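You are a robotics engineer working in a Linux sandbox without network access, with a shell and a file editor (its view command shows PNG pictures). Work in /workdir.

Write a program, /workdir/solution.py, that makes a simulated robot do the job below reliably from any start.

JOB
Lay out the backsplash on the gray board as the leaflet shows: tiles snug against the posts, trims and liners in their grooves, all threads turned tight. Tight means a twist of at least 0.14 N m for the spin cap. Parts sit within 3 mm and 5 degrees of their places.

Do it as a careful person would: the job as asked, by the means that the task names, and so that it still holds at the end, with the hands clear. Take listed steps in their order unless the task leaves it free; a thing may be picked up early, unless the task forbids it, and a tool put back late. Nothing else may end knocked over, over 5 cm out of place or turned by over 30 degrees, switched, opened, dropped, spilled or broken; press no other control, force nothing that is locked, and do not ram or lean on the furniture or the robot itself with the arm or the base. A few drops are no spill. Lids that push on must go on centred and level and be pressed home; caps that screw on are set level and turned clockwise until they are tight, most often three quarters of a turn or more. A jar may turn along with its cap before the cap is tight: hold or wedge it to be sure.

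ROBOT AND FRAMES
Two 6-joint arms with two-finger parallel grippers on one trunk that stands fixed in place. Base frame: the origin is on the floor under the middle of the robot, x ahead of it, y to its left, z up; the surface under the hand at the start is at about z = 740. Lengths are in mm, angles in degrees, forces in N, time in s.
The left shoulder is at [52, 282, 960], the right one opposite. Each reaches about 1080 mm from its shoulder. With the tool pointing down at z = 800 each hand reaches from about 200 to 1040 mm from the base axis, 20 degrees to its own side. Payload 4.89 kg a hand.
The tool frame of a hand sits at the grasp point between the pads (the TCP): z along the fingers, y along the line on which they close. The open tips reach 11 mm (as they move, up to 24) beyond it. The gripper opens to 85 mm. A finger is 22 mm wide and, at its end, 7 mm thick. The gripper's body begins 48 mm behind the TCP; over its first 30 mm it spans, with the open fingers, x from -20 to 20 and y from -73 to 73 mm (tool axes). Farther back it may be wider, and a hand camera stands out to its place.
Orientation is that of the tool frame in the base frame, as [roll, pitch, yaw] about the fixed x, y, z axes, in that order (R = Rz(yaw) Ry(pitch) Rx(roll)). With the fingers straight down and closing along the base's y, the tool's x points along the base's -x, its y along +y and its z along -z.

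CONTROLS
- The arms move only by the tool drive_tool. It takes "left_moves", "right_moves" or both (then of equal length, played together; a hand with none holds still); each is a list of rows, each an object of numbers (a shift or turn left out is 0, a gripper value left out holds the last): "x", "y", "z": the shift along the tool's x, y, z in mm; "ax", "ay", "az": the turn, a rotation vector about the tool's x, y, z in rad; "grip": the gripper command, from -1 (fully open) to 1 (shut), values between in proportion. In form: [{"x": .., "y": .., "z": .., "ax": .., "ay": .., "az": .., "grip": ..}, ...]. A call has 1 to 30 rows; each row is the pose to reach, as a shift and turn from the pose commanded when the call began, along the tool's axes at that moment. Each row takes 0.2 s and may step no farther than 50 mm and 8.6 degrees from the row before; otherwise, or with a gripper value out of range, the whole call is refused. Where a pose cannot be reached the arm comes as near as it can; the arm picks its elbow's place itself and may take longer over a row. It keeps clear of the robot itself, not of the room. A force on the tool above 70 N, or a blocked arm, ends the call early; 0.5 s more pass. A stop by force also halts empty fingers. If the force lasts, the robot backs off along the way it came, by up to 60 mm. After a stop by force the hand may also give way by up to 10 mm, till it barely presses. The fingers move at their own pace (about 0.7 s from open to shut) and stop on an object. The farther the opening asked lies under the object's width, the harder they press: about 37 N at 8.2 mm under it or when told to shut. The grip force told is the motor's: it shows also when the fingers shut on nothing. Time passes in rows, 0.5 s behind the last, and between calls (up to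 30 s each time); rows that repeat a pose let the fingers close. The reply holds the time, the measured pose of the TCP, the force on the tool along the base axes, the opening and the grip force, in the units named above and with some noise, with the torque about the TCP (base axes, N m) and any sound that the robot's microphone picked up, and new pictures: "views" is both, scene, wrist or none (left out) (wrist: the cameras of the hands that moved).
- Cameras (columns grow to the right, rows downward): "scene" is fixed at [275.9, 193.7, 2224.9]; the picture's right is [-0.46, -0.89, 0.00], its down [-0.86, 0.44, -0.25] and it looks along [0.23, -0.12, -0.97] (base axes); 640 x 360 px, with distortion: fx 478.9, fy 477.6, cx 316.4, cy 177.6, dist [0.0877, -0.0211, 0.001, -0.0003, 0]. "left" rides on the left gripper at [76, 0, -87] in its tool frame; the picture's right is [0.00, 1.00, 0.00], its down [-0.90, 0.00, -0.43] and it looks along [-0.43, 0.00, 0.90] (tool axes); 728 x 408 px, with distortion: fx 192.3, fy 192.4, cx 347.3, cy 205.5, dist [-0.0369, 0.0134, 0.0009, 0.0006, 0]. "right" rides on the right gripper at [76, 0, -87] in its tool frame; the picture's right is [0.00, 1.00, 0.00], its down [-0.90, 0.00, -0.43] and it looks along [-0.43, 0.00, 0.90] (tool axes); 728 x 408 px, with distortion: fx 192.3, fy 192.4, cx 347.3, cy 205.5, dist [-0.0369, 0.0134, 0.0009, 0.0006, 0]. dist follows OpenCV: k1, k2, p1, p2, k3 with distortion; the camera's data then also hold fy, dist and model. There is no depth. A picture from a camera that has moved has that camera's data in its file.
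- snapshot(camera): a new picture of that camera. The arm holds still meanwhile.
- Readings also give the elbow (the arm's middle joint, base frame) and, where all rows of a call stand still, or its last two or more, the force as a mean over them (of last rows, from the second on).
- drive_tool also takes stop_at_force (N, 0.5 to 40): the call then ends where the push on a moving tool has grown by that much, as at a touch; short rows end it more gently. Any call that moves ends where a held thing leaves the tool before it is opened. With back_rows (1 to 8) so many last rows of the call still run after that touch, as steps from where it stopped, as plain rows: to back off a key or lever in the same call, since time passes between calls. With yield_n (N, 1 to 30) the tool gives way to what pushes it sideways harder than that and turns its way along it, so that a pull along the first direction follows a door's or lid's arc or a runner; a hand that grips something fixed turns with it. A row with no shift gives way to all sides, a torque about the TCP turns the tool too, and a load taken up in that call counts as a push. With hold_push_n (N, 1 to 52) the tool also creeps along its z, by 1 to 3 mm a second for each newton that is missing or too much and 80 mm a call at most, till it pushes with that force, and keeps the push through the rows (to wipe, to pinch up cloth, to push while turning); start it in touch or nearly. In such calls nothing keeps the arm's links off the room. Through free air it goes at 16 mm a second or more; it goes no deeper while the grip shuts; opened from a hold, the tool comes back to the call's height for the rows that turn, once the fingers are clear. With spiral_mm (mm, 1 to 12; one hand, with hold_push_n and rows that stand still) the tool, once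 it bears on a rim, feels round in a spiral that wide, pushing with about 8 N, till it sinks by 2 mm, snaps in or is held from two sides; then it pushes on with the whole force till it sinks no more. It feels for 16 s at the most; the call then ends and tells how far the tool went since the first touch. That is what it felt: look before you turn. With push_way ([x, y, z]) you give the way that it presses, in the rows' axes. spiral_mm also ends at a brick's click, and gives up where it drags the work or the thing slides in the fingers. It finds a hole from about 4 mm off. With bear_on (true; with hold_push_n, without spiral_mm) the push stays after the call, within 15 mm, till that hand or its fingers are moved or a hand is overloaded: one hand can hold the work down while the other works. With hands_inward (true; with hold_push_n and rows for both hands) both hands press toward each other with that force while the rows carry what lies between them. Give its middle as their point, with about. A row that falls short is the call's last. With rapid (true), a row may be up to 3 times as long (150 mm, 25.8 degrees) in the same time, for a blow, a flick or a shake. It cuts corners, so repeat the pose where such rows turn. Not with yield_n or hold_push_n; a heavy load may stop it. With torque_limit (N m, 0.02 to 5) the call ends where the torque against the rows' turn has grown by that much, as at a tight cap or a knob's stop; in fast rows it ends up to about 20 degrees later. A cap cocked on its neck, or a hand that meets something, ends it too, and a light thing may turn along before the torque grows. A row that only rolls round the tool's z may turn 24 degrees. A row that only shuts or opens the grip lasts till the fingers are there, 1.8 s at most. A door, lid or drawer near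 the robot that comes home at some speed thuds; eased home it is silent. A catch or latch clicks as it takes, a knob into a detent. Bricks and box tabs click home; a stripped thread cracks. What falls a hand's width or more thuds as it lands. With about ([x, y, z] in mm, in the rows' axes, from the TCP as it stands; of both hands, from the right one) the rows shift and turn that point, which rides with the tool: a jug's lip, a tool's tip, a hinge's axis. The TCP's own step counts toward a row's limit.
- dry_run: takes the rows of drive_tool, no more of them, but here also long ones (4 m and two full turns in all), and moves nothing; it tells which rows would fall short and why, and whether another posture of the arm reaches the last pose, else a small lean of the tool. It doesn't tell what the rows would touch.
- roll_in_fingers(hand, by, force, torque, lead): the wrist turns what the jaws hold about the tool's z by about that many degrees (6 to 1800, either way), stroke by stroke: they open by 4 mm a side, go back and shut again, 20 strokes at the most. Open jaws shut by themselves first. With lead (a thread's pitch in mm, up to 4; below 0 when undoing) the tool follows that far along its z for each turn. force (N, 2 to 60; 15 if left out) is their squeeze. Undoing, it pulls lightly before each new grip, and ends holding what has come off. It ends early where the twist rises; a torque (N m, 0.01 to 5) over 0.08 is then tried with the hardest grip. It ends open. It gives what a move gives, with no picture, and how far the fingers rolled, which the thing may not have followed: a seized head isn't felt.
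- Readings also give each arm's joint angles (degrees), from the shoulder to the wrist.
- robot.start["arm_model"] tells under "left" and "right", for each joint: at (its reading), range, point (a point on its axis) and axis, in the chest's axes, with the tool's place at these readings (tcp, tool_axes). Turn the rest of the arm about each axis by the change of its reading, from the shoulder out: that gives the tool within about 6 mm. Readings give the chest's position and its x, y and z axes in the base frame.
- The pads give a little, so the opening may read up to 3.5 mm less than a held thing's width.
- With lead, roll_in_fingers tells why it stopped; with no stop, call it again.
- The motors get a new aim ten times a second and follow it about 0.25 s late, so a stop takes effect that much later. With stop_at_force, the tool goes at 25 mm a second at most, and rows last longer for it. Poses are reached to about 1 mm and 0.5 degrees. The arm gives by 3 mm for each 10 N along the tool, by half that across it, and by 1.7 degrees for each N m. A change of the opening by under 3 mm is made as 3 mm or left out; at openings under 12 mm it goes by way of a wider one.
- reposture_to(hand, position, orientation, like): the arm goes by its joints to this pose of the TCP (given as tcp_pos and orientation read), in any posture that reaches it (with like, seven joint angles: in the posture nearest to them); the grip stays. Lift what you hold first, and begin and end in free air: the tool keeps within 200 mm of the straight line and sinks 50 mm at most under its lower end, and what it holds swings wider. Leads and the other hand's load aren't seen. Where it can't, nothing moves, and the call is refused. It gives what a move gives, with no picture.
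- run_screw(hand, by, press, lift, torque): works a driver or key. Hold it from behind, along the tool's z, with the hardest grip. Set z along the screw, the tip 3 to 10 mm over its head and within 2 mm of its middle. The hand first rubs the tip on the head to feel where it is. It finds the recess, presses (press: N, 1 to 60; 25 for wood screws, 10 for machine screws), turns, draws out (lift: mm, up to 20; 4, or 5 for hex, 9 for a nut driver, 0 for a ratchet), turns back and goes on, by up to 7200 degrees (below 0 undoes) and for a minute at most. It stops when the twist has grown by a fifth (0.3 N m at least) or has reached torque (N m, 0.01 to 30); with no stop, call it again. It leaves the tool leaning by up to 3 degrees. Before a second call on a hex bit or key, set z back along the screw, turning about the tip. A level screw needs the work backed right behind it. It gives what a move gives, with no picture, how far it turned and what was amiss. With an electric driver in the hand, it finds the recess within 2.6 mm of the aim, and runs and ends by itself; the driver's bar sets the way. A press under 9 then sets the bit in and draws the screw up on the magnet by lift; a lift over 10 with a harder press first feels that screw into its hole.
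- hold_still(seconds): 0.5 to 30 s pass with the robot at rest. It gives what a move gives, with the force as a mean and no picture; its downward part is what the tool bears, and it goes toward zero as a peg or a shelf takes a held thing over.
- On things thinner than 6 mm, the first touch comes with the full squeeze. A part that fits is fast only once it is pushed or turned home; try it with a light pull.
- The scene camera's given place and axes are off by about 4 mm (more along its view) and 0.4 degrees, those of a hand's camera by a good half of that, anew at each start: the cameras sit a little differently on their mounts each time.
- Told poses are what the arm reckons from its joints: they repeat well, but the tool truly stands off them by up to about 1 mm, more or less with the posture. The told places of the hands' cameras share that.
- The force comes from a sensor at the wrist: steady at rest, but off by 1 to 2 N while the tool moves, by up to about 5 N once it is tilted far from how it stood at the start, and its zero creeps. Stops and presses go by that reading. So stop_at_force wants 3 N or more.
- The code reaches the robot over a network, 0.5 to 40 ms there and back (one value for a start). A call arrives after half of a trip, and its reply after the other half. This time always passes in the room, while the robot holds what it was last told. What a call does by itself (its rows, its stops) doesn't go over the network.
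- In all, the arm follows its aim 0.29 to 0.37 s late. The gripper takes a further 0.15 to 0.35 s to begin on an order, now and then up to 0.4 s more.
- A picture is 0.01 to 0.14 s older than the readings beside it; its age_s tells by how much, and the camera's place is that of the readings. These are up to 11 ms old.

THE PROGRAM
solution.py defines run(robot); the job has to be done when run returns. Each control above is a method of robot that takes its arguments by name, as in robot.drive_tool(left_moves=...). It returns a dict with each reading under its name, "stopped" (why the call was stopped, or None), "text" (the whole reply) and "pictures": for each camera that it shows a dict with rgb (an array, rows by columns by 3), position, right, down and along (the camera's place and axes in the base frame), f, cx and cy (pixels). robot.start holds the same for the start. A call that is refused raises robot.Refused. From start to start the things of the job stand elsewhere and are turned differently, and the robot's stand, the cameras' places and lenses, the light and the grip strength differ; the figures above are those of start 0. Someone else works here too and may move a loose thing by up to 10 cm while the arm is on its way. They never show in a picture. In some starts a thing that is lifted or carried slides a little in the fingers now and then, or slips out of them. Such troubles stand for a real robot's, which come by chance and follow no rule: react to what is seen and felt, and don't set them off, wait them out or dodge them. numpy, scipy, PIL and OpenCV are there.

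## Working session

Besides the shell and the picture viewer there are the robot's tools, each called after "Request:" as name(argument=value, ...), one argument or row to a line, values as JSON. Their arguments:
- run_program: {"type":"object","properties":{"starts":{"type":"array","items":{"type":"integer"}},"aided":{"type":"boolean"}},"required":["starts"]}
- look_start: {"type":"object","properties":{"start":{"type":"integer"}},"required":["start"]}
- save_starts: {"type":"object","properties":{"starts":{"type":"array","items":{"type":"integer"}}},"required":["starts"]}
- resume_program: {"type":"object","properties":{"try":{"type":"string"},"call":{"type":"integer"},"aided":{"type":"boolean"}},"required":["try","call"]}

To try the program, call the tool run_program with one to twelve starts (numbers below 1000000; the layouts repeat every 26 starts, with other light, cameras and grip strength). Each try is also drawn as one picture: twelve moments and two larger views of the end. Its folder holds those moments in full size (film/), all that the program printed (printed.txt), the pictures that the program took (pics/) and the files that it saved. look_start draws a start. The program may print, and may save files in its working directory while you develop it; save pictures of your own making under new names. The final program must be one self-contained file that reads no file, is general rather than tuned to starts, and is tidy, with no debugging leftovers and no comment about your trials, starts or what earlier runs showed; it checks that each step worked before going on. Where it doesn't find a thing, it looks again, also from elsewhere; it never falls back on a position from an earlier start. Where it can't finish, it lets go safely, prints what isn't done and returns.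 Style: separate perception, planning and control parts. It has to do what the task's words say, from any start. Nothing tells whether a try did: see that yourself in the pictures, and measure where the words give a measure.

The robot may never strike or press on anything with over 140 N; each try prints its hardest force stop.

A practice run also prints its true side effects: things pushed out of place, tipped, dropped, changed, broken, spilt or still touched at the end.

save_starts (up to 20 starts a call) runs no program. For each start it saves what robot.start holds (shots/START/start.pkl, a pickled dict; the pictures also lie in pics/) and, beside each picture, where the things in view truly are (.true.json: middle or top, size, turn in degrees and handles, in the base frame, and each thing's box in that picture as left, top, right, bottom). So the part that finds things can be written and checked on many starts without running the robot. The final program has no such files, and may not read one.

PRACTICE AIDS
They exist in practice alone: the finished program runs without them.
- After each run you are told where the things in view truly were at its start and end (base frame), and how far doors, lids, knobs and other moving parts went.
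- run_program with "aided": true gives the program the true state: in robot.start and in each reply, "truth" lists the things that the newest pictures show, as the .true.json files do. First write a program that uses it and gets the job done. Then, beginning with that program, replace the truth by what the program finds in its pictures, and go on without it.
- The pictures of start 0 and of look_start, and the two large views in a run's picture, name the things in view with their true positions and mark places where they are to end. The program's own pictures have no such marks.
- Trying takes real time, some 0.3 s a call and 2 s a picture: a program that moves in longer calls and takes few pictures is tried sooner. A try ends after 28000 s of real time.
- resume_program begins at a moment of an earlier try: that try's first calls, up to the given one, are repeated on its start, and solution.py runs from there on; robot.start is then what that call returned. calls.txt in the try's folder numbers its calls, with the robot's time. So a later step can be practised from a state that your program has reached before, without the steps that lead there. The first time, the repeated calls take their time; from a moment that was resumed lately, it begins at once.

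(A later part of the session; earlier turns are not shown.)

```bash
cd /workdir && cat src/b_see.py
```

```text
# ======================================================================================
# Perception: pictures, colours, fitting of shapes and finding of things
# ======================================================================================

def ramp(value, zero, one):
    return np.clip((value - zero) / (one - zero), 0, 1)


def golden(red, blue):
    return ramp(-red - blue, 0.08, 0.3) * ramp(blue, 0.15, 0.05)


def neutral(red, blue):
    return ramp(blue - red, 0.15, 0.33) * ramp(blue - red, 0.9, 0.7)


# Colours are logarithms, relative to the table's brown: red over green, blue over green, and green.
TINTS = {
    'blue': lambda red, blue, light: blue - 0.3 * red,
    'red': lambda red, blue, light: red,
    'teal': lambda red, blue, light: -red,
    'white': lambda red, blue, light: np.exp(light) / 2,
    'yellow': lambda red, blue, light: 0.3 * light - red - blue,
    'brass': lambda red, blue, light: -red - blue,
    'black': lambda red, blue, light: blue - red - 0.6 * light,
    'gray': lambda red, blue, light: np.exp(light) / 1.5,
    'paper': lambda red, blue, light: blue - red + 0.5 * light,
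}
SHARES = {
    'blue': lambda red, blue, light: ramp(blue, 0.38, 0.6) * ramp(red, -0.25, -0.4),
    'red': lambda red, blue, light: ramp(red, 0.25, 0.55) * ramp(blue, -0.5, -0.3),
    'teal': lambda red, blue, light: ramp(red, -0.38, -0.58) * ramp(blue, 0.55, 0.4) * ramp(blue, 0.05, 0.15),
    'white': lambda red, blue, light: neutral(red, blue) * ramp(light, 0.25, 0.5),
    'yellow': lambda red, blue, light: golden(red, blue) * ramp(light, 0.1, 0.35),
    'brass': lambda red, blue, light: golden(red, blue),
    'black': lambda red, blue, light: neutral(red, blue) * ramp(light, 0.5, 0.25),
    'gray': lambda red, blue, light: neutral(red, blue) * ramp(light, -0.05, 0.2),
    'paper': lambda red, blue, light: neutral(red, blue) * ramp(light, -0.1, 0.15),
    'table': lambda red, blue, light: ramp(np.hypot(red, blue), 0.25, 0.12),
}


class Picture:
    """A camera picture with its geometry."""

    def __init__(self, data, mount=np.zeros(6), blinds=()):
        self.told = pose(data['position'], rotation=np.c_[data['right'], data['down'], data['along']])
        self.frame = nudged(self.told, mount)
        self.focus = np.array([data['f'], data.get('fy', data['f'])])
        self.centre = np.array([data['cx'], data['cy']])
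        self.distortion = np.array(data.get('dist', np.zeros(5)), float)
        self.blinds = list(blinds)    # (solid, pose) of what hides the view: the robot's hands
        self.rgb = data['rgb'].astype(np.float32)
        self.size = np.array(self.rgb.shape[1::-1])
        red, green, blue = np.log((self.rgb + 8) / (self._table_colour() + 8)).transpose(2, 0, 1)
        self.red, self.blue, self.light = red - green, blue - green, green
        self._images = {}

    @property
    def eye(self):
        return self.frame[:3, 3]

    def _table_colour(self):
        red, green, blue = self.rgb[::3, ::3].reshape(-1, 3).T + 1
        brown = (abs(np.log(red / green) - 0.32) < 0.15) & (abs(np.log(green / blue) - 0.36) < 0.17)
        if brown.sum() < 100:
            return np.float32([135, 98, 68])
        return np.median(np.c_[red, green, blue][brown], axis=0) - 1

    def project(self, points, frame=None):
        local = apply(inverse(self.frame if frame is None else frame), points)
        x, y = np.moveaxis(np.clip(local[..., :2] / np.maximum(local[..., 2:], 1e-3), -2.5, 2.5), -1, 0)
        k1, k2, p1, p2, k3 = self.distortion
        r2 = x * x + y * y
        gain = np.maximum(1 + r2 * (k1 + r2 * (k2 + r2 * k3)), 0.7)
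        return self.centre + self.focus * np.stack([x * gain + 2 * p1 * x * y + p2 * (r2 + 2 * x * x),
                                                    y * gain + 2 * p2 * x * y + p1 * (r2 + 2 * y * y)], -1)

    def shows(self, points, things=()):
        """Which points lie in the picture and behind neither a hand nor one of the things."""
        pixels = self.project(points)
        seen = ((pixels > 4) & (pixels < self.size - 5)).all(-1)
        for solid, frame in self.blinds + list(things):
            seen[seen] = solid.entry(frame, self.eye, points[seen] - self.eye) >= 1
        return seen

    @staticmethod
    def sample(image, pixels):
        return ndimage.map_coordinates(image, [pixels[..., 1], pixels[..., 0]], order=1, mode='nearest')

    def tint(self, colour):
        """An image that is higher on things of this colour than around them."""
        if ('tint', colour) not in self._images:
            self._images['tint', colour] = TINTS[colour](self.red, self.blue, self.light)
        return self._images['tint', colour]

    def share(self, colour):
        """How surely each pixel has this colour, from 0 to 1."""
        if ('share', colour) not in self._images:
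            self._images['share', colour] = SHARES[colour](self.red, self.blue, self.light)
        return self._images['share', colour]


class Edges:
    """Points on a thing's edges, paired with the places where a picture shows those edges.

    `outward` points across each edge to the side on which the tint is lower.
    """

    def __init__(self, picture, tint, frame, points, tangents, outward, reach, spacing):
        self.picture, self.points = picture, points
        world = apply(frame, points)
        pixels = picture.project(world)
        along = picture.project(world + 0.1 * tangents @ frame[:3, :3].T) - pixels
        across = picture.project(world + 0.1 * outward @ frame[:3, :3].T) - pixels
        self.weights = np.minimum(np.linalg.norm(along, axis=1) * 10 * spacing / 4, 1)
        along = unit(along)
        self.normals = along[:, ::-1] * [1, -1]
        self.normals *= np.where((self.normals * across).sum(1) < 0, -1, 1)[:, None]
        self.pixels, self.strength = pixels, np.zeros(len(points))
        if not len(points):
            return
        steps = np.arange(-reach - 2.5, reach + 2.6, 0.25)
        lines = pixels[:, None] + steps[:, None] * self.normals[:, None]
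        profile = np.mean([picture.sample(tint, lines + k * along[:, None]) for k in (-1, 0, 1)], axis=0)
        fall = -4 * ndimage.gaussian_filter1d(profile, 2.5, axis=1, order=1, mode='nearest')
        peaks = (fall >= np.roll(fall, 1, 1)) & (fall > np.roll(fall, -1, 1)) & (abs(steps) <= reach)
        merit = np.where(peaks, fall * np.exp(-0.5 * (steps / reach) ** 2), -1)
        rows, best = np.arange(len(points)), np.clip(merit.argmax(1), 1, len(steps) - 2)
        before, top, after = (fall[rows, best + k] for k in (-1, 0, 1))
        found = steps[best] + 0.125 * np.clip((after - before) / (2 * top - before - after + 1e-9), -1, 1)
        self.pixels = pixels + found[:, None] * self.normals
        self.strength = np.where(merit[rows, best] > 0, ramp(top, 0.02, 0.05), 0)

    def misfit(self, frame, camera=None):
        """By how many pixels each seen edge lies outside the modelled one."""
        modelled = self.picture.project(apply(frame, self.points), camera)
        return ((self.pixels - modelled) * self.normals).sum(1)


def outline_edges(picture, solid, colour, frame, reach, things=()):
    """The edges between a solid and its background, as far as nothing hides them."""
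    sight = apply(inverse(frame), picture.eye) - solid.points
    rim = ((solid.first * sight).sum(1) > 0) != ((solid.second * sight).sum(1) > 0)
    points, tangents, sight = solid.points[rim], solid.tangents[rim], sight[rim]
    outward = unit(np.cross(tangents, sight))
    outward *= np.sign((outward * (solid.first + solid.second)[rim]).sum(1))[:, None]
    pixel = outward * np.linalg.norm(sight, axis=1, keepdims=True) / picture.focus[0]
    keep = picture.shows(apply(frame, points - pixel), things)
    for distance in (0.3, 2.0):
        beside = apply(frame, points + distance * pixel)
        keep &= picture.shows(beside, things)
        keep &= np.isinf(solid.entry(frame, picture.eye, beside - picture.eye))
    return Edges(picture, picture.tint(colour), frame, points[keep], tangents[keep], outward[keep],
                 reach, solid.spacing)


def board_rims(spacing=5.0):
    """Points, tangents and dark sides along the board's outline and the rims of its recesses."""
    rows = []
    for x, y, *size in RECESSES + [(0, 0, *BOARD_SIZE)]:
        for axis, side in itertools.product((0, 1), (1, -1)):
            normal, tangent, half = side * np.eye(3)[axis], np.eye(3)[1 - axis], size[1 - axis] / 2 - 3
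            dark = normal if tuple(size) == BOARD_SIZE else -normal
            rows += [([x, y, 0] + normal * size[axis] / 2 + tangent * place, tangent, dark)
                     for place in np.linspace(-half, half, max(3, round(2 * half / spacing)))]
    return np.array(rows).transpose(1, 0, 2)


BOARD_RIMS = board_rims()


def board_edges(picture, frame, reach, things=()):
    points, tangents, dark = BOARD_RIMS
    sight = apply(inverse(frame), picture.eye) - points
    distance = np.linalg.norm(sight, axis=1, keepdims=True)
    keep = ((sight * dark).sum(1) < 0.3 * sight[:, 2]) & (distance[:, 0] < 3.5 * sight[:, 2])
    for side in (-2.5, 2.5):
        keep &= picture.shows(apply(frame, points + side * dark * distance / picture.focus[0] + 0.2 * UP), things)
    return Edges(picture, picture.tint('gray'), frame, points[keep], tangents[keep], dark[keep], reach, 5.0)


def robust_solve(misfit, weights, values, spreads, scale, rounds=3):
    """Gauss-Newton on misfit(values), with outliers played down and values drawn toward zero."""
    values = values.copy()
    for _ in range(rounds):
        residual = misfit(values)
        slopes = np.column_stack([(misfit(values + step) - residual) / 0.01
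                                  for step in 0.01 * np.eye(len(values))])
        trust = weights / (1 + (residual / scale) ** 2) ** 2 / scale ** 2
        normal = slopes.T @ (slopes * trust[:, None]) + np.diag(spreads ** -2.0)
        values -= np.linalg.solve(normal, slopes.T @ (trust * residual) + values / spreads ** 2)
    return values


class Fit:
    """The pose that brings a thing's edges onto those in the pictures.

    find_edges(pose, reach) gives a list of Edges; `spreads` tells how far the pose may be
    from `guess` along and about each of its axes; `reaches` are the search widths in pixels.
    """

    def __init__(self, find_edges, guess, spreads, reaches):
        spreads = np.r_[spreads, 0.25]    # the last value is how much blur swells the thing
        values = np.zeros(7)
        self.pose, self.support, self.amount = guess, 0.0, 0.0
        for reach in reaches:
            groups = find_edges(self.pose, reach)
            weights = np.concatenate([group.weights for group in groups])
            strength = np.concatenate([group.strength for group in groups])
            if (weights * strength).sum() < 3:
                self.support = self.amount = 0.0
                return

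            def misfit(trial):
                frame = nudged(guess, trial[:6])
                return np.concatenate([group.misfit(frame) for group in groups]) - trial[6]

            values = robust_solve(misfit, weights * strength, values, spreads, reach / 2)
            self.pose = nudged(guess, values[:6])
            self.amount = (weights * strength * ramp(abs(misfit(values)), 1.3, 0.7)).sum()
            self.support = self.amount / weights.sum()    # the share of the edges that was confirmed


LYING_FLAT = np.array([8, 8, 0.3, 0.05, 0.05, 8])


def fit_part(pictures, kind, guess, spreads=LYING_FLAT, reaches=(5, 3, 2, 1.5), things=()):
    """A Fit, with a score from 0 to 1 that also asks whether the part has its colour."""
    fit = Fit(lambda frame, reach: [outline_edges(picture, kind.skin, kind.colour, frame, reach, things)
                                    for picture in pictures], guess, spreads, reaches)
    core = apply(fit.pose, kind.skin.core)
    shares = np.concatenate([picture.sample(picture.share(kind.colour),
                                            picture.project(core[picture.shows(core, things)]))
                             for picture in pictures])
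    fit.fill = shares.sum() / max(len(shares), 4)
    fit.score = fit.support * fit.fill
    return fit


def fit_board(picture, guess, spreads=(2, 2, 0.5, 0.1, 0.1, 0.3), reaches=(3, 2, 1.2), things=()):
    return Fit(lambda frame, reach: [board_edges(picture, frame, reach, things)], guess, spreads, reaches)


def calibrate(pictures, board):
    """How a hand's camera really sits on its mount, from views of the board at a known height.

    Returns the step from the told to the true camera frame, and the board's pose.
    """
    spreads = np.array([20, 20, 0.02, 0.2, 0.2, 3] + [3, 3, 3, 0.4, 0.4, 0.4] + [0.3])
    values = np.zeros(13)
    for reach in (7, 4, 2.5, 1.5, 1.2):
        for picture in pictures:
            picture.frame = nudged(picture.told, values[6:12])
        groups = [board_edges(picture, nudged(board, values[:6]), reach) for picture in pictures]

        def misfit(trial):
            frame = nudged(board, trial[:6])
            return np.concatenate([group.misfit(frame, nudged(group.picture.told, trial[6:12]))
                                   for group in groups]) - trial[12]

        weights = np.concatenate([group.weights * group.strength for group in groups])
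        values = robust_solve(misfit, weights, values, spreads, reach / 2)
    support = (weights * (abs(misfit(values)) < 1)).sum() / sum(group.weights.sum() for group in groups)
    return values[6:12], nudged(board, values[:6]), support


class TopView:
    """Pictures laid together onto a level plane, on a grid whose rows follow x and columns y."""

    def __init__(self, pictures, centre, half_size, height, cell, things=()):
        self.cell, self.layers = cell, []
        half = np.ceil(np.broadcast_to(half_size, 2) / cell).astype(int)
        grid = np.mgrid[-half[0]:half[0] + 1, -half[1]:half[1] + 1].transpose(1, 2, 0) * cell
        self.points = np.dstack([grid + centre[:2], np.full(grid.shape[:2], height)])
        coarse = self.points[::2, ::2]
        for picture in pictures:
            sight = picture.eye - coarse
            weight = picture.shows(coarse, things) * sight[..., 2] / np.linalg.norm(sight, axis=-1) ** 3
            weight = cv2.resize(weight * picture.focus[0] ** 2, self.points.shape[1::-1])
            self.layers.append((picture, picture.project(self.points), weight))
        self.total = sum(weight for _, _, weight in self.layers)    # pixels per square mm

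    def share(self, colour):
        return sum(weight * picture.sample(picture.share(colour), pixels)
                   for picture, pixels, weight in self.layers) / (self.total + 1e-3)

    def covered(self, solid, frame, margin):
        """The cells over which the solid stands."""
        outline = cv2.convexHull(np.float32(apply(frame, solid.corners)[:, :2] - self.points[0, 0, :2]))
        outline = np.int32(np.round(outline[:, 0, ::-1] / self.cell))
        mask = cv2.fillConvexPoly(np.zeros(self.total.shape, np.uint8), outline, 1)
        return ndimage.distance_transform_edt(mask == 0) * self.cell <= margin


def match_rectangle(view, inside, around, size, margin, yaws, count):
    """The best places and yaws for a rectangle that is filled with one map and framed by another."""
    length, width, margin = (max(1, round(value / view.cell)) for value in (*size, margin))
    rows, columns = inside.shape
    side = int(np.hypot(rows, columns)) + 2
    best, best_yaw = np.full(inside.shape, -1, np.float32), np.zeros(inside.shape)
    for yaw in yaws:
        warp = cv2.getRotationMatrix2D(((columns - 1) / 2, (rows - 1) / 2), -yaw, 1)
        warp[:, 2] += [(side - columns) / 2, (side - rows) / 2]
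        filled, framed = (cv2.warpAffine(np.float32(image), warp, (side, side)) for image in (inside, around))
        gap = margin // 2
        inner = (width + 2 * gap | 1, length + 2 * gap | 1)
        outer = (inner[0] + 2 * margin, inner[1] + 2 * margin)
        frame = (cv2.boxFilter(framed, -1, outer, normalize=False)
                 - cv2.boxFilter(framed, -1, inner, normalize=False)) / (np.prod(outer) - np.prod(inner))
        score = cv2.blur(filled, (width | 1, length | 1)) * (0.3 + 0.7 * frame)
        score = cv2.warpAffine(score, warp, (columns, rows), flags=cv2.INTER_LINEAR | cv2.WARP_INVERSE_MAP)
        best_yaw[score > best] = yaw
        best = np.maximum(best, score)
    matches = []
    while len(matches) < count and best.max() > 0.35:
        cell = np.unravel_index(best.argmax(), best.shape)
        frame = pose(view.points[cell], best_yaw[cell])
        matches.append((best[cell], frame))
        local = abs(apply(inverse(frame), view.points))
        best[(local[..., 0] < 0.6 * size[0] + 8) & (local[..., 1] < 0.6 * size[1] + 8)] = -1
    return matches


WORK_AREA = (np.array([750.0, 0.0]), np.array([480.0, 760.0]))    # its middle and half its size


def find_board(pictures):
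    view = TopView(pictures, *WORK_AREA, TABLE_Z + BOARD_THICKNESS, 5.0)
    gray = view.share('gray')
    for _, frame in match_rectangle(view, gray, 1 - gray, BOARD_SIZE, 15, np.arange(-45, 46, 2.5), 2):
        fit = Fit(lambda trial, reach: [board_edges(picture, trial, reach) for picture in pictures],
                  frame, np.array([15, 15, 0.1, 0.05, 0.05, 3]), (6, 4, 3))
        if fit.support > 0.3:
            return fit.pose
    return None


def find_leaflet(pictures, board):
    """The leaflet's pose: a white sheet behind the board, with something else all around it."""
    def rim(inset):
        bottom = [(0, y, inset) for y in np.linspace(-200, 200, 11)]
        sides = [(0, side * (210 - inset), z) for side in (1, -1) for z in np.linspace(15, 90, 5)]
        return apply(SHEET_ON_LEAFLET, bottom + sides)

    places = np.mgrid[120:480:6, -360:360:8, 0:1].reshape(3, -1).T + [*board[:2, 3], TABLE_Z]
    picture, best = pictures[-1], (0.0, None)
    for yaw in np.arange(-21, 22, 3):
        inside, outside = (picture.sample(picture.share('paper'), picture.project(
            places[:, None] + rim(inset) @ turn('z', yaw).T)) for inset in (7, -9))
        score = (inside * (1 - outside)).mean(1)
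        best = max(best, (score.max(), pose(places[score.argmax()], yaw)), key=lambda entry: entry[0])
    if best[0] < 0.35:
        return None
    fit = Fit(lambda frame, reach: [outline_edges(picture, SHEET, 'paper', frame, reach)],
              best[1] @ SHEET_ON_LEAFLET, np.array([8, 8, 8, 2, 1, 2]), (5, 3, 2))
    return fit.pose @ inverse(SHEET_ON_LEAFLET)


def read_pattern(picture, leaflet):
    """The tiles' colours in the leaflet's panel "from above": front row, then back row, from the left."""
    sheet, scale = leaflet @ SHEET_ON_LEAFLET, 0.325

    def sampled(image, centres, offsets):
        return picture.sample(image, picture.project(apply(sheet, centres[:, None] + offsets)))

    centres = np.mgrid[0:1, -125:-75:0.5, 30:62:0.5].reshape(3, -1).T
    caps = np.array([(0, scale * y, 0) for y in POCKETS_Y])
    ring = np.array([(0, y, z) for y, z in circle(7, 6)])
    redness = np.min([sampled(picture.red, centres + cap, ring).mean(1) for cap in caps], axis=0)
    if redness.max() < 0.15:
        return None
    tiles = centres[redness.argmax()] + scale * np.array([(0, y, x) for x, y in TILE_PLACES])
    patch = np.mgrid[0:1, -7:8, -3:4].reshape(3, -1).T
    red, blue = (np.median(sampled(image, tiles, patch), axis=1) for image in (picture.red, picture.blue))
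    paper = np.array([(0, y, 4) for y in range(-200, 0, 10)])
    red, blue = (value - np.median(sampled(image, paper, np.zeros((1, 3))))
                 for value, image in ((red, picture.red), (blue, picture.blue)))
    return ['teal' if r < -0.25 else 'yellow' if b < -0.35 else 'white' for r, b in zip(red, blue)]


def find_parts(pictures, kind, count, area, known, height=TABLE_Z):
    """Fits of up to `count` parts that stand level at this height, away from the known things."""
    level = height + {POST: 4, CAP: 8}.get(kind, 12)
    view = TopView(pictures, *area, level, 2.0 if kind.small else 3.0,
                   [thing for thing in known if thing[0] is LEAFLET])
    inside, around = view.share(kind.colour), view.share('table')
    for solid, frame in known:
        around[view.covered(solid, frame, 12)] = 1
        if apply(frame, solid.corners)[:, 2].max() > height + 3:
            inside[view.covered(solid, frame, 3)] = 0
    size = np.array([kind.length, kind.width]) - (8 if kind.small else 3)
    yaws = [0] if kind.small else np.arange(0, 180, np.clip(700 / kind.length, 2, 6))
    fits = []
    for merit, frame in match_rectangle(view, inside, around, size, 20, yaws, count + 3):
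        frame[2, 3] = height
        near = nearest_pictures(pictures, frame[:3, 3], known)
        fit = max((fit_part(near, kind, frame @ pose(yaw=yaw), things=known)
                   for yaw in (range(0, kind.period, 30) if kind.small else [0])), key=lambda fit: fit.score)
        fit.score *= merit
        fits.append(fit)
    found = []
    for fit in sorted(fits, key=lambda fit: -fit.score):
        if fit.score > 0.2 and all(kind.solid.distance(other.pose, apply(fit.pose, kind.solid.core)).min() > 0
                                   for other in found):
            found.append(fit)
    return found[:count]


def nearest_pictures(pictures, point, things, count=3):
    """The pictures that show the point best."""
    def merit(picture):
        sight = picture.eye - point
        return picture.shows(point[None] + 12 * UP, things)[0] * sight[2] / np.linalg.norm(sight) ** 3

    return sorted(pictures, key=merit, reverse=True)[:count]
```

```bash
cd /workdir && cat src/c_plan.py; cat dev/t5.py
```

```text
# ======================================================================================
# Planning: the places to fill, reach, clearance, grasps and routes
# ======================================================================================

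HANDS = {'left': 1, 'right': -1}    # the sign of y on each hand's side
DOWN = pose(rotation=np.diag([-1.0, 1.0, -1.0]))
EASY_SPAN, FULL_SPAN = 803.0, 813.0    # shoulder to wrist: for fine work, and at the most
SET_OUT = 11.0    # a tile is set down so far from its place, clear of the posts' fins


class Part:
    def __init__(self, kind, frame):
        self.kind, self.pose = kind, frame
        self.slot = None    # where it has been put


class Slot:
    """A place on the board that is to be filled."""

    def __init__(self, name, kind, board, position, yaw):
        self.name, self.kind = name, kind
        self.pose = board @ pose(position, yaw)
        self.outward = np.sign(position[0]) * board[:3, 0]
        self.part = None
        self.done = False

    def landing(self):
        """Where the hand lets go of the part."""
        return shifted(self.pose, SET_OUT * self.outward) if self.kind in TILES.values() else self.pose

    def error(self, frame):
        """Shift and turn from this place to a part's pose, in the place's axes."""
        turns = np.arange(0, 360, self.kind.period)
        return min((step_between(self.pose, frame @ pose(yaw=yaw)) for yaw in turns),
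                   key=lambda step: np.linalg.norm(step[3:]))


def plan_slots(board, pattern):
    """The places in the leaflet's order."""
    sides, low = ('left', 'middle', 'right'), -RECESS_DEPTH
    rows = [(f'{side} post', POST, (0, y, low), 0) for side, y in zip(sides, POCKETS_Y)]
    rows += [(f'{"back" if x > 0 else "front"} tile {index % 4 + 1} ({colour})', TILES[colour], (x, y, 0), 90)
             for index, (colour, (x, y)) in enumerate(zip(pattern, TILE_PLACES))]
    rows += [(f'{side} spin cap', CAP, (0, y, TILES['white'].height), 0) for side, y in zip(sides, POCKETS_Y)]
    rows += [(f'{side} short trim', SHORT_TRIM, (0, 212.5 * sign, low), 0) for side, sign in HANDS.items()]
    rows += [('long trim', LONG_TRIM, (-59.5, 0, low), 90)]
    rows += [(f'{side} liner', LINER, (61.5, 102.5 * sign, low), 90) for side, sign in HANDS.items()]
    return [Slot(name, kind, board, position, yaw) for name, kind, position, yaw in rows]


class Scene:
    """Where everything is believed to be."""

    def __init__(self):
        self.board = self.leaflet = None
        self.parts = []

    def things(self, without=None):
        fixed = [(BOARD, self.board), (LEAFLET, self.leaflet)]
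        return [(solid, frame) for solid, frame in fixed if frame is not None] + [
            (part.kind.solid, part.pose) for part in self.parts if part is not without]


def posture(hand, tool):
    """The distance from shoulder to wrist and the last joint's angle that a tool pose needs."""
    wrist = tool[:3, 3] - 242 * tool[:3, 2] - [60, 420 * HANDS[hand], 960]
    heading = np.arctan2(wrist[1], wrist[0]) + HANDS[hand] * np.arcsin(134 / max(np.hypot(*wrist[:2]), 135))
    ahead, aside = np.array([np.cos(heading), np.sin(heading), 0]), np.array([-np.sin(heading), np.cos(heading), 0])
    link = unit(np.cross(tool[:3, 2], aside))
    wrist = wrist - 100 * link
    roll = np.degrees(np.arctan2(tool[:3, 1] @ link, -tool[:3, 0] @ link))
    return np.hypot(wrist @ ahead, wrist[2]), roll


def reaches(hand, tool, span=EASY_SPAN):
    needed, roll = posture(hand, tool)
    return 170 < needed < span and abs(roll) < 165


def upright(position, yaw=0.0):
    """The tool pointing down; with a yaw of zero its camera is on the robot's side."""
    return pose(position, yaw) @ DOWN


def leaned(tool, hand, angle, pivot):
    """The tool tipped about the pivot, so that it points farther away from its shoulder."""
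    away = unit((pivot - [60, 420 * HANDS[hand], 0]) * [1, 1, 0])
    rotation = Rotation.from_rotvec(angle * np.cross(away, UP), degrees=True).as_matrix()
    return pose(pivot, rotation=rotation) @ shifted(tool, -pivot)


def path(hand, start, goal, stride, swing=8.0):
    """Evenly spaced poses to the goal; the wrist turns the way that its joint allows."""
    roll = posture(hand, goal)[1] - posture(hand, start)[1]
    rest = step_between(start, goal @ pose(yaw=-roll))[3:]
    shift = goal[:3, 3] - start[:3, 3]
    turned = np.linalg.norm(rest + [0, 0, roll]) if abs(roll) < 30 else np.linalg.norm(rest) + abs(roll)
    count = int(max(1, np.ceil(np.linalg.norm(shift) / stride), np.ceil(turned / swing)))
    return [shifted(nudged(start, np.r_[0, 0, 0, rest * share]) @ pose(yaw=roll * share), shift * share)
            for share in np.arange(1, count + 1) / count]


def clearance(moving, things):
    """The least distance between two lists of (solid, pose), as far as it is under 40 mm."""
    least = 40.0
    for solid, frame in moving:
        points = apply(frame, solid.points)
        for other, place in things:
            theirs = apply(place, other.points)
            near = ((points > theirs.min(0) - least) & (points < theirs.max(0) + least)).all(1)
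            if near.any():
                least = min(least, other.distance(place, points[near]).min())
            near = ((theirs > points.min(0) - least) & (theirs < points.max(0) + least)).all(1)
            if near.any():
                least = min(least, solid.distance(frame, theirs[near]).min())
    return least


def hand_solids(tool, gap, load=None, held=None):
    solids = [(gripper(round(gap)), tool), (CAMERA, tool)]
    return solids + [(load.kind.solid, tool @ held)] if load else solids


def over_table(solids):
    return min(apply(frame, solid.corners)[:, 2].min() for solid, frame in solids) - TABLE_Z


def plan_route(hand, start, goal, gap, things, load=None, held=None):
    """Waypoints up, across and down: as low as the things allow, and round the leaflet if need be."""
    def free(legs):
        for first, second in zip(legs, legs[1:]):
            for tool in [first] + path(hand, first, second, 20):
                solids = hand_solids(tool, gap, load, held)
                if not reaches(hand, tool, FULL_SPAN + 2) or over_table(solids) < 10 or clearance(solids, things) < 9:
                    return False
        return True

    for rise in (0, 10, 22, 36, 55, 80, 120):
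        first, last = (shifted(tool, UP * (rise + max(start[2, 3], goal[2, 3]) - tool[2, 3]))
                       for tool in (start, goal))
        back = [shifted(tool, [min(0, 760 - tool[0, 3]), 0, 0]) for tool in (first, last)]
        for legs in ([start, goal], [first, last], [first, back[0], last], [first, back[1], last],
                     [first, *back, last]):
            if (rise == 0 or legs[0] is not start) and free(legs):
                return [tool for tool in legs + [goal] if tool is not start]
    return None


def plan_view(hand, point, yaw, height, things):
    """A pose that shows the point just in front of the open fingers, or None."""
    for turn_by, lean in itertools.product((0, 30, -30, 60, -60, 90, -90), range(0, 46, 5)):
        tool = leaned(upright(point + height * UP, yaw + turn_by), hand, lean, point)
        if reaches(hand, tool) and clearance(hand_solids(tool, 85), things) > 12:
            return tool
    return None


class Grasp:
    """How a hand takes a part: `held` is the part's pose in the tool frame once it is gripped."""

    def __init__(self, hand, kind, yaw, offset, pitch=0, roll=0, gap=None):
        self.hand, self.kind, self.gap = hand, kind, gap or kind.grip_width + 20
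        self.final = pitch == roll == 0 and yaw % kind.period == 0    # fit to put the part in its place
        dip = np.sin(np.radians([abs(pitch), abs(roll)]))
        height = kind.pinch_height + 11 * dip[0] + ((self.gap - kind.grip_width) / 2 + 7) * dip[1]
        tip = pose((0, 0, -tip_reach(kind.grip_width)))
        self.held = inverse(pose((offset, 0, height), yaw) @ pose(rotation=turn('y', pitch)) @ DOWN @ tip)
        self._rolled = pose((0, 0, kind.width / 2 * dip[1]), rotation=turn('x', roll))

    def tool(self, frame):
        """The tool's pose for gripping the part where it lies."""
        return frame @ self._rolled @ inverse(self.held)

    def room(self, frame, things):
        """The open hand's clearance on its way in."""
        tool = self.tool(frame)
        if over_table(hand_solids(tool, self.gap)) < 1.5:
            return -1.0
        return min(clearance(hand_solids(tool @ pose((0, 0, -back)), self.gap), things) for back in (0, 15, 35))


def landing_tools(hand, slot, held):
    """The tool poses that would put a held part into its place, the easiest first."""
    tools = [slot.landing() @ pose(yaw=yaw) @ inverse(held) for yaw in range(0, 360, slot.kind.period)]
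    return sorted((tool for tool in tools if reaches(hand, tool)), key=lambda tool: abs(posture(hand, tool)[1]))


def grasp_choices(kind, frame, slot):
    """Grasps that the arms can reach, the simplest first."""
    offsets = [0] if kind.small else [0, 10, -10, 20, -20] + ([40, -40] if kind is LINER else [])
    yaws = range(0, 360, 30 if kind.small else 180)
    rolls = [0] if kind.small or kind.width > 20 else [0, 6, -6, 12, -12, 18, -18, 24, -24]
    choices = []
    for hand, yaw, offset, pitch, roll in itertools.product(HANDS, yaws, offsets, range(-48, 49, 8), rolls):
        lean = abs(pitch) + 2.5 * abs(roll) + (yaw % kind.period != 0)
        choices.append((lean + 0.2 * abs(offset) + 100 * (lean > 0), hand, yaw, offset, pitch, roll))
    ranked = []
    for cost, hand, *choice in choices:
        grasp = Grasp(hand, kind, *choice)
        tool = grasp.tool(frame)
        if reaches(hand, tool):
            span, roll = posture(hand, tool)
            if grasp.final and not landing_tools(hand, slot, grasp.held):
                cost += 100
            ranked.append((cost + abs(roll) / 60 + span / 100 - HANDS[hand] * frame[1, 3] / 40, hand, choice))
    return [(hand, choice) for _, hand, choice in sorted(ranked)]


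def plan_grasp(kind, frame, slot, things):
    """The simplest grasp with room around it; failing that, the one with the most room."""
    best, most = None, 0.5
    for hand, choice in grasp_choices(kind, frame, slot)[:150]:
        for extra in (22, 14, 8):
            grasp = Grasp(hand, kind, *choice, gap=max(kind.grip_width, 22 if kind is CAP else 0) + extra)
            room = min(grasp.room(frame, things), extra / 2)
            grasp.final &= bool(landing_tools(hand, slot, grasp.held))
            if room > 3.5:
                return grasp
            if room > most:
                best, most = grasp, room
    return best


def plan_stopover(hand, part, held, slot, things):
    """A free spot on the table, near the held part, from which it can go straight to its place."""
    here, kind = part.pose[:2, 3], part.kind
    spots = [(np.hypot(x - here[0], y - here[1]) + 2 * abs(turn_by), x, y, turn_by)
             for x in range(420, 920, 20) for y in range(-480, 481, 30) for turn_by in (0, 15, -15, 40, -40)]
    for _, x, y, turn_by in sorted(spots):
        frame = pose((x, y, TABLE_Z), yaw_of(part.pose) + turn_by)
        tool = frame @ inverse(held)
        if not reaches(hand, tool) or clearance([(kind.solid, frame)], things) < 22:
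            continue
        onward = (Grasp(other, kind, yaw, 0) for other in HANDS for yaw in range(0, 360, kind.period))
        if clearance(hand_solids(tool, kind.grip_width + 16), things) > 8 and any(
                reaches(grasp.hand, grasp.tool(frame), EASY_SPAN - 15) and grasp.room(frame, things) > 6
                and landing_tools(grasp.hand, slot, grasp.held) for grasp in onward):
            return frame
    return None


def plan_push(slot, frame, board):
    """The push that makes a tile snug: its direction, the tile's edge now and when home, and the fingers' gap."""
    local = apply(inverse(board), [slot.pose[:3, 3]])[0]
    outline = apply(inverse(board) @ frame, rectangle(100, 50) @ np.eye(2, 3))
    for axis, half, gap in ((0, 25, 50), (1, 50, 20)):
        sign = np.sign(local[axis])
        edge = np.sort(sign * outline[:, axis])[-2:] - abs(local[axis]) - half
        if (edge.max() > 0.9 and axis == 0) or (edge.mean() > 0.6 and abs(local[1]) > TILE_PITCH):
            outward = sign * board[:3, axis]
            return outward, half, edge.max(), gap
    return None
from lib import *
NAMES={'leveling post':POST,'teal glazed tile':TILES['teal'],'white glazed tile':TILES['white'],'yellow glazed tile':TILES['yellow'],'brass edge trim':LONG_TRIM,'pencil liner':LINER,'short end trim':SHORT_TRIM,'spin cap':CAP}
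st=pickle.load(open('shots/0/start.pkl','rb'))
for h in HANDS: print(posture(h,toolof(st,h)),st[h+'_joint angles'], np.sqrt(424**2+392**2+2*424*392*np.cos(np.radians(st[h+'_joint angles'][3]))))
print(posture('right',pose([679.4,142.6,801.9],rotation=turn('xyz',[-179.8,-0.1,37.7]))),175.3)
for s in map(int,sys.argv[1:]):
    t0=time.time();ps=[snap(f'runs/008_start{s}',n)[0] for n in ['sv%d'%k for k in range(6)]+['mid','leaf']]
    sc=Scene();sc.board=find_board(ps[:6]);sc.leaflet=find_leaflet(ps,sc.board)
    slots=plan_slots(sc.board,read_pattern(ps[-1],sc.leaflet))
    for kind in (LONG_TRIM,TILES['yellow'],TILES['teal'],TILES['white'],SHORT_TRIM,LINER,CAP,POST):
        sc.parts+=[Part(kind,f.pose) for f in find_parts(ps,kind,sum(x.kind is kind for x in slots),WORK_AREA,sc.things())]
    out=[];t0=time.time()
    for sl in slots:
        p=min((p for p in sc.parts if p.kind is sl.kind and not p.slot),key=lambda p:np.linalg.norm(p.pose[:3,3]-sl.pose[:3,3]))
        th=sc.things(p);g=plan_grasp(p.kind,p.pose,sl,th)
        if g is None: out.append(sl.name+' NOGRASP');continue
        v=plan_view(g.hand,p.pose[:3,3],yaw_of(g.tool(p.pose)@DOWN),115,th)
        if v is None: out.append(sl.name+' NOVIEW')
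        if not g.final:
            t=g.tool(p.pose);so=plan_stopover(g.hand,p,g.held,sl,th)
            r=so is not None and plan_route(g.hand,shifted(p.pose@inverse(g.held),30*UP),shifted(so@inverse(g.held),15*UP),p.kind.grip_width,th,p,g.held)
            out.append(f"{sl.name}{p.pose[:2,3].round()} {g.hand[0]} lean {180-tilt_of(t):.0f} roll {np.degrees(np.arcsin(t[2,1])):.0f} gap {g.gap} -> {None if so is None else so[:2,3]} {r and len(r)}")
        else:
            goal=shifted(landing_tools(g.hand,sl,g.held)[0],28*UP)
            r=plan_route(g.hand,shifted(g.tool(p.pose),20*UP),goal,p.kind.grip_width,th,p,g.held)
            if not r or g.gap<p.kind.grip_width+22 or len(r)>3: out.append(f"{sl.name} gap {g.gap} route {r and len(r)}")
        p.pose=sl.pose;p.slot=sl
    print(s,round(time.time()-t0),'\n   '+'\n   '.join(out))
```

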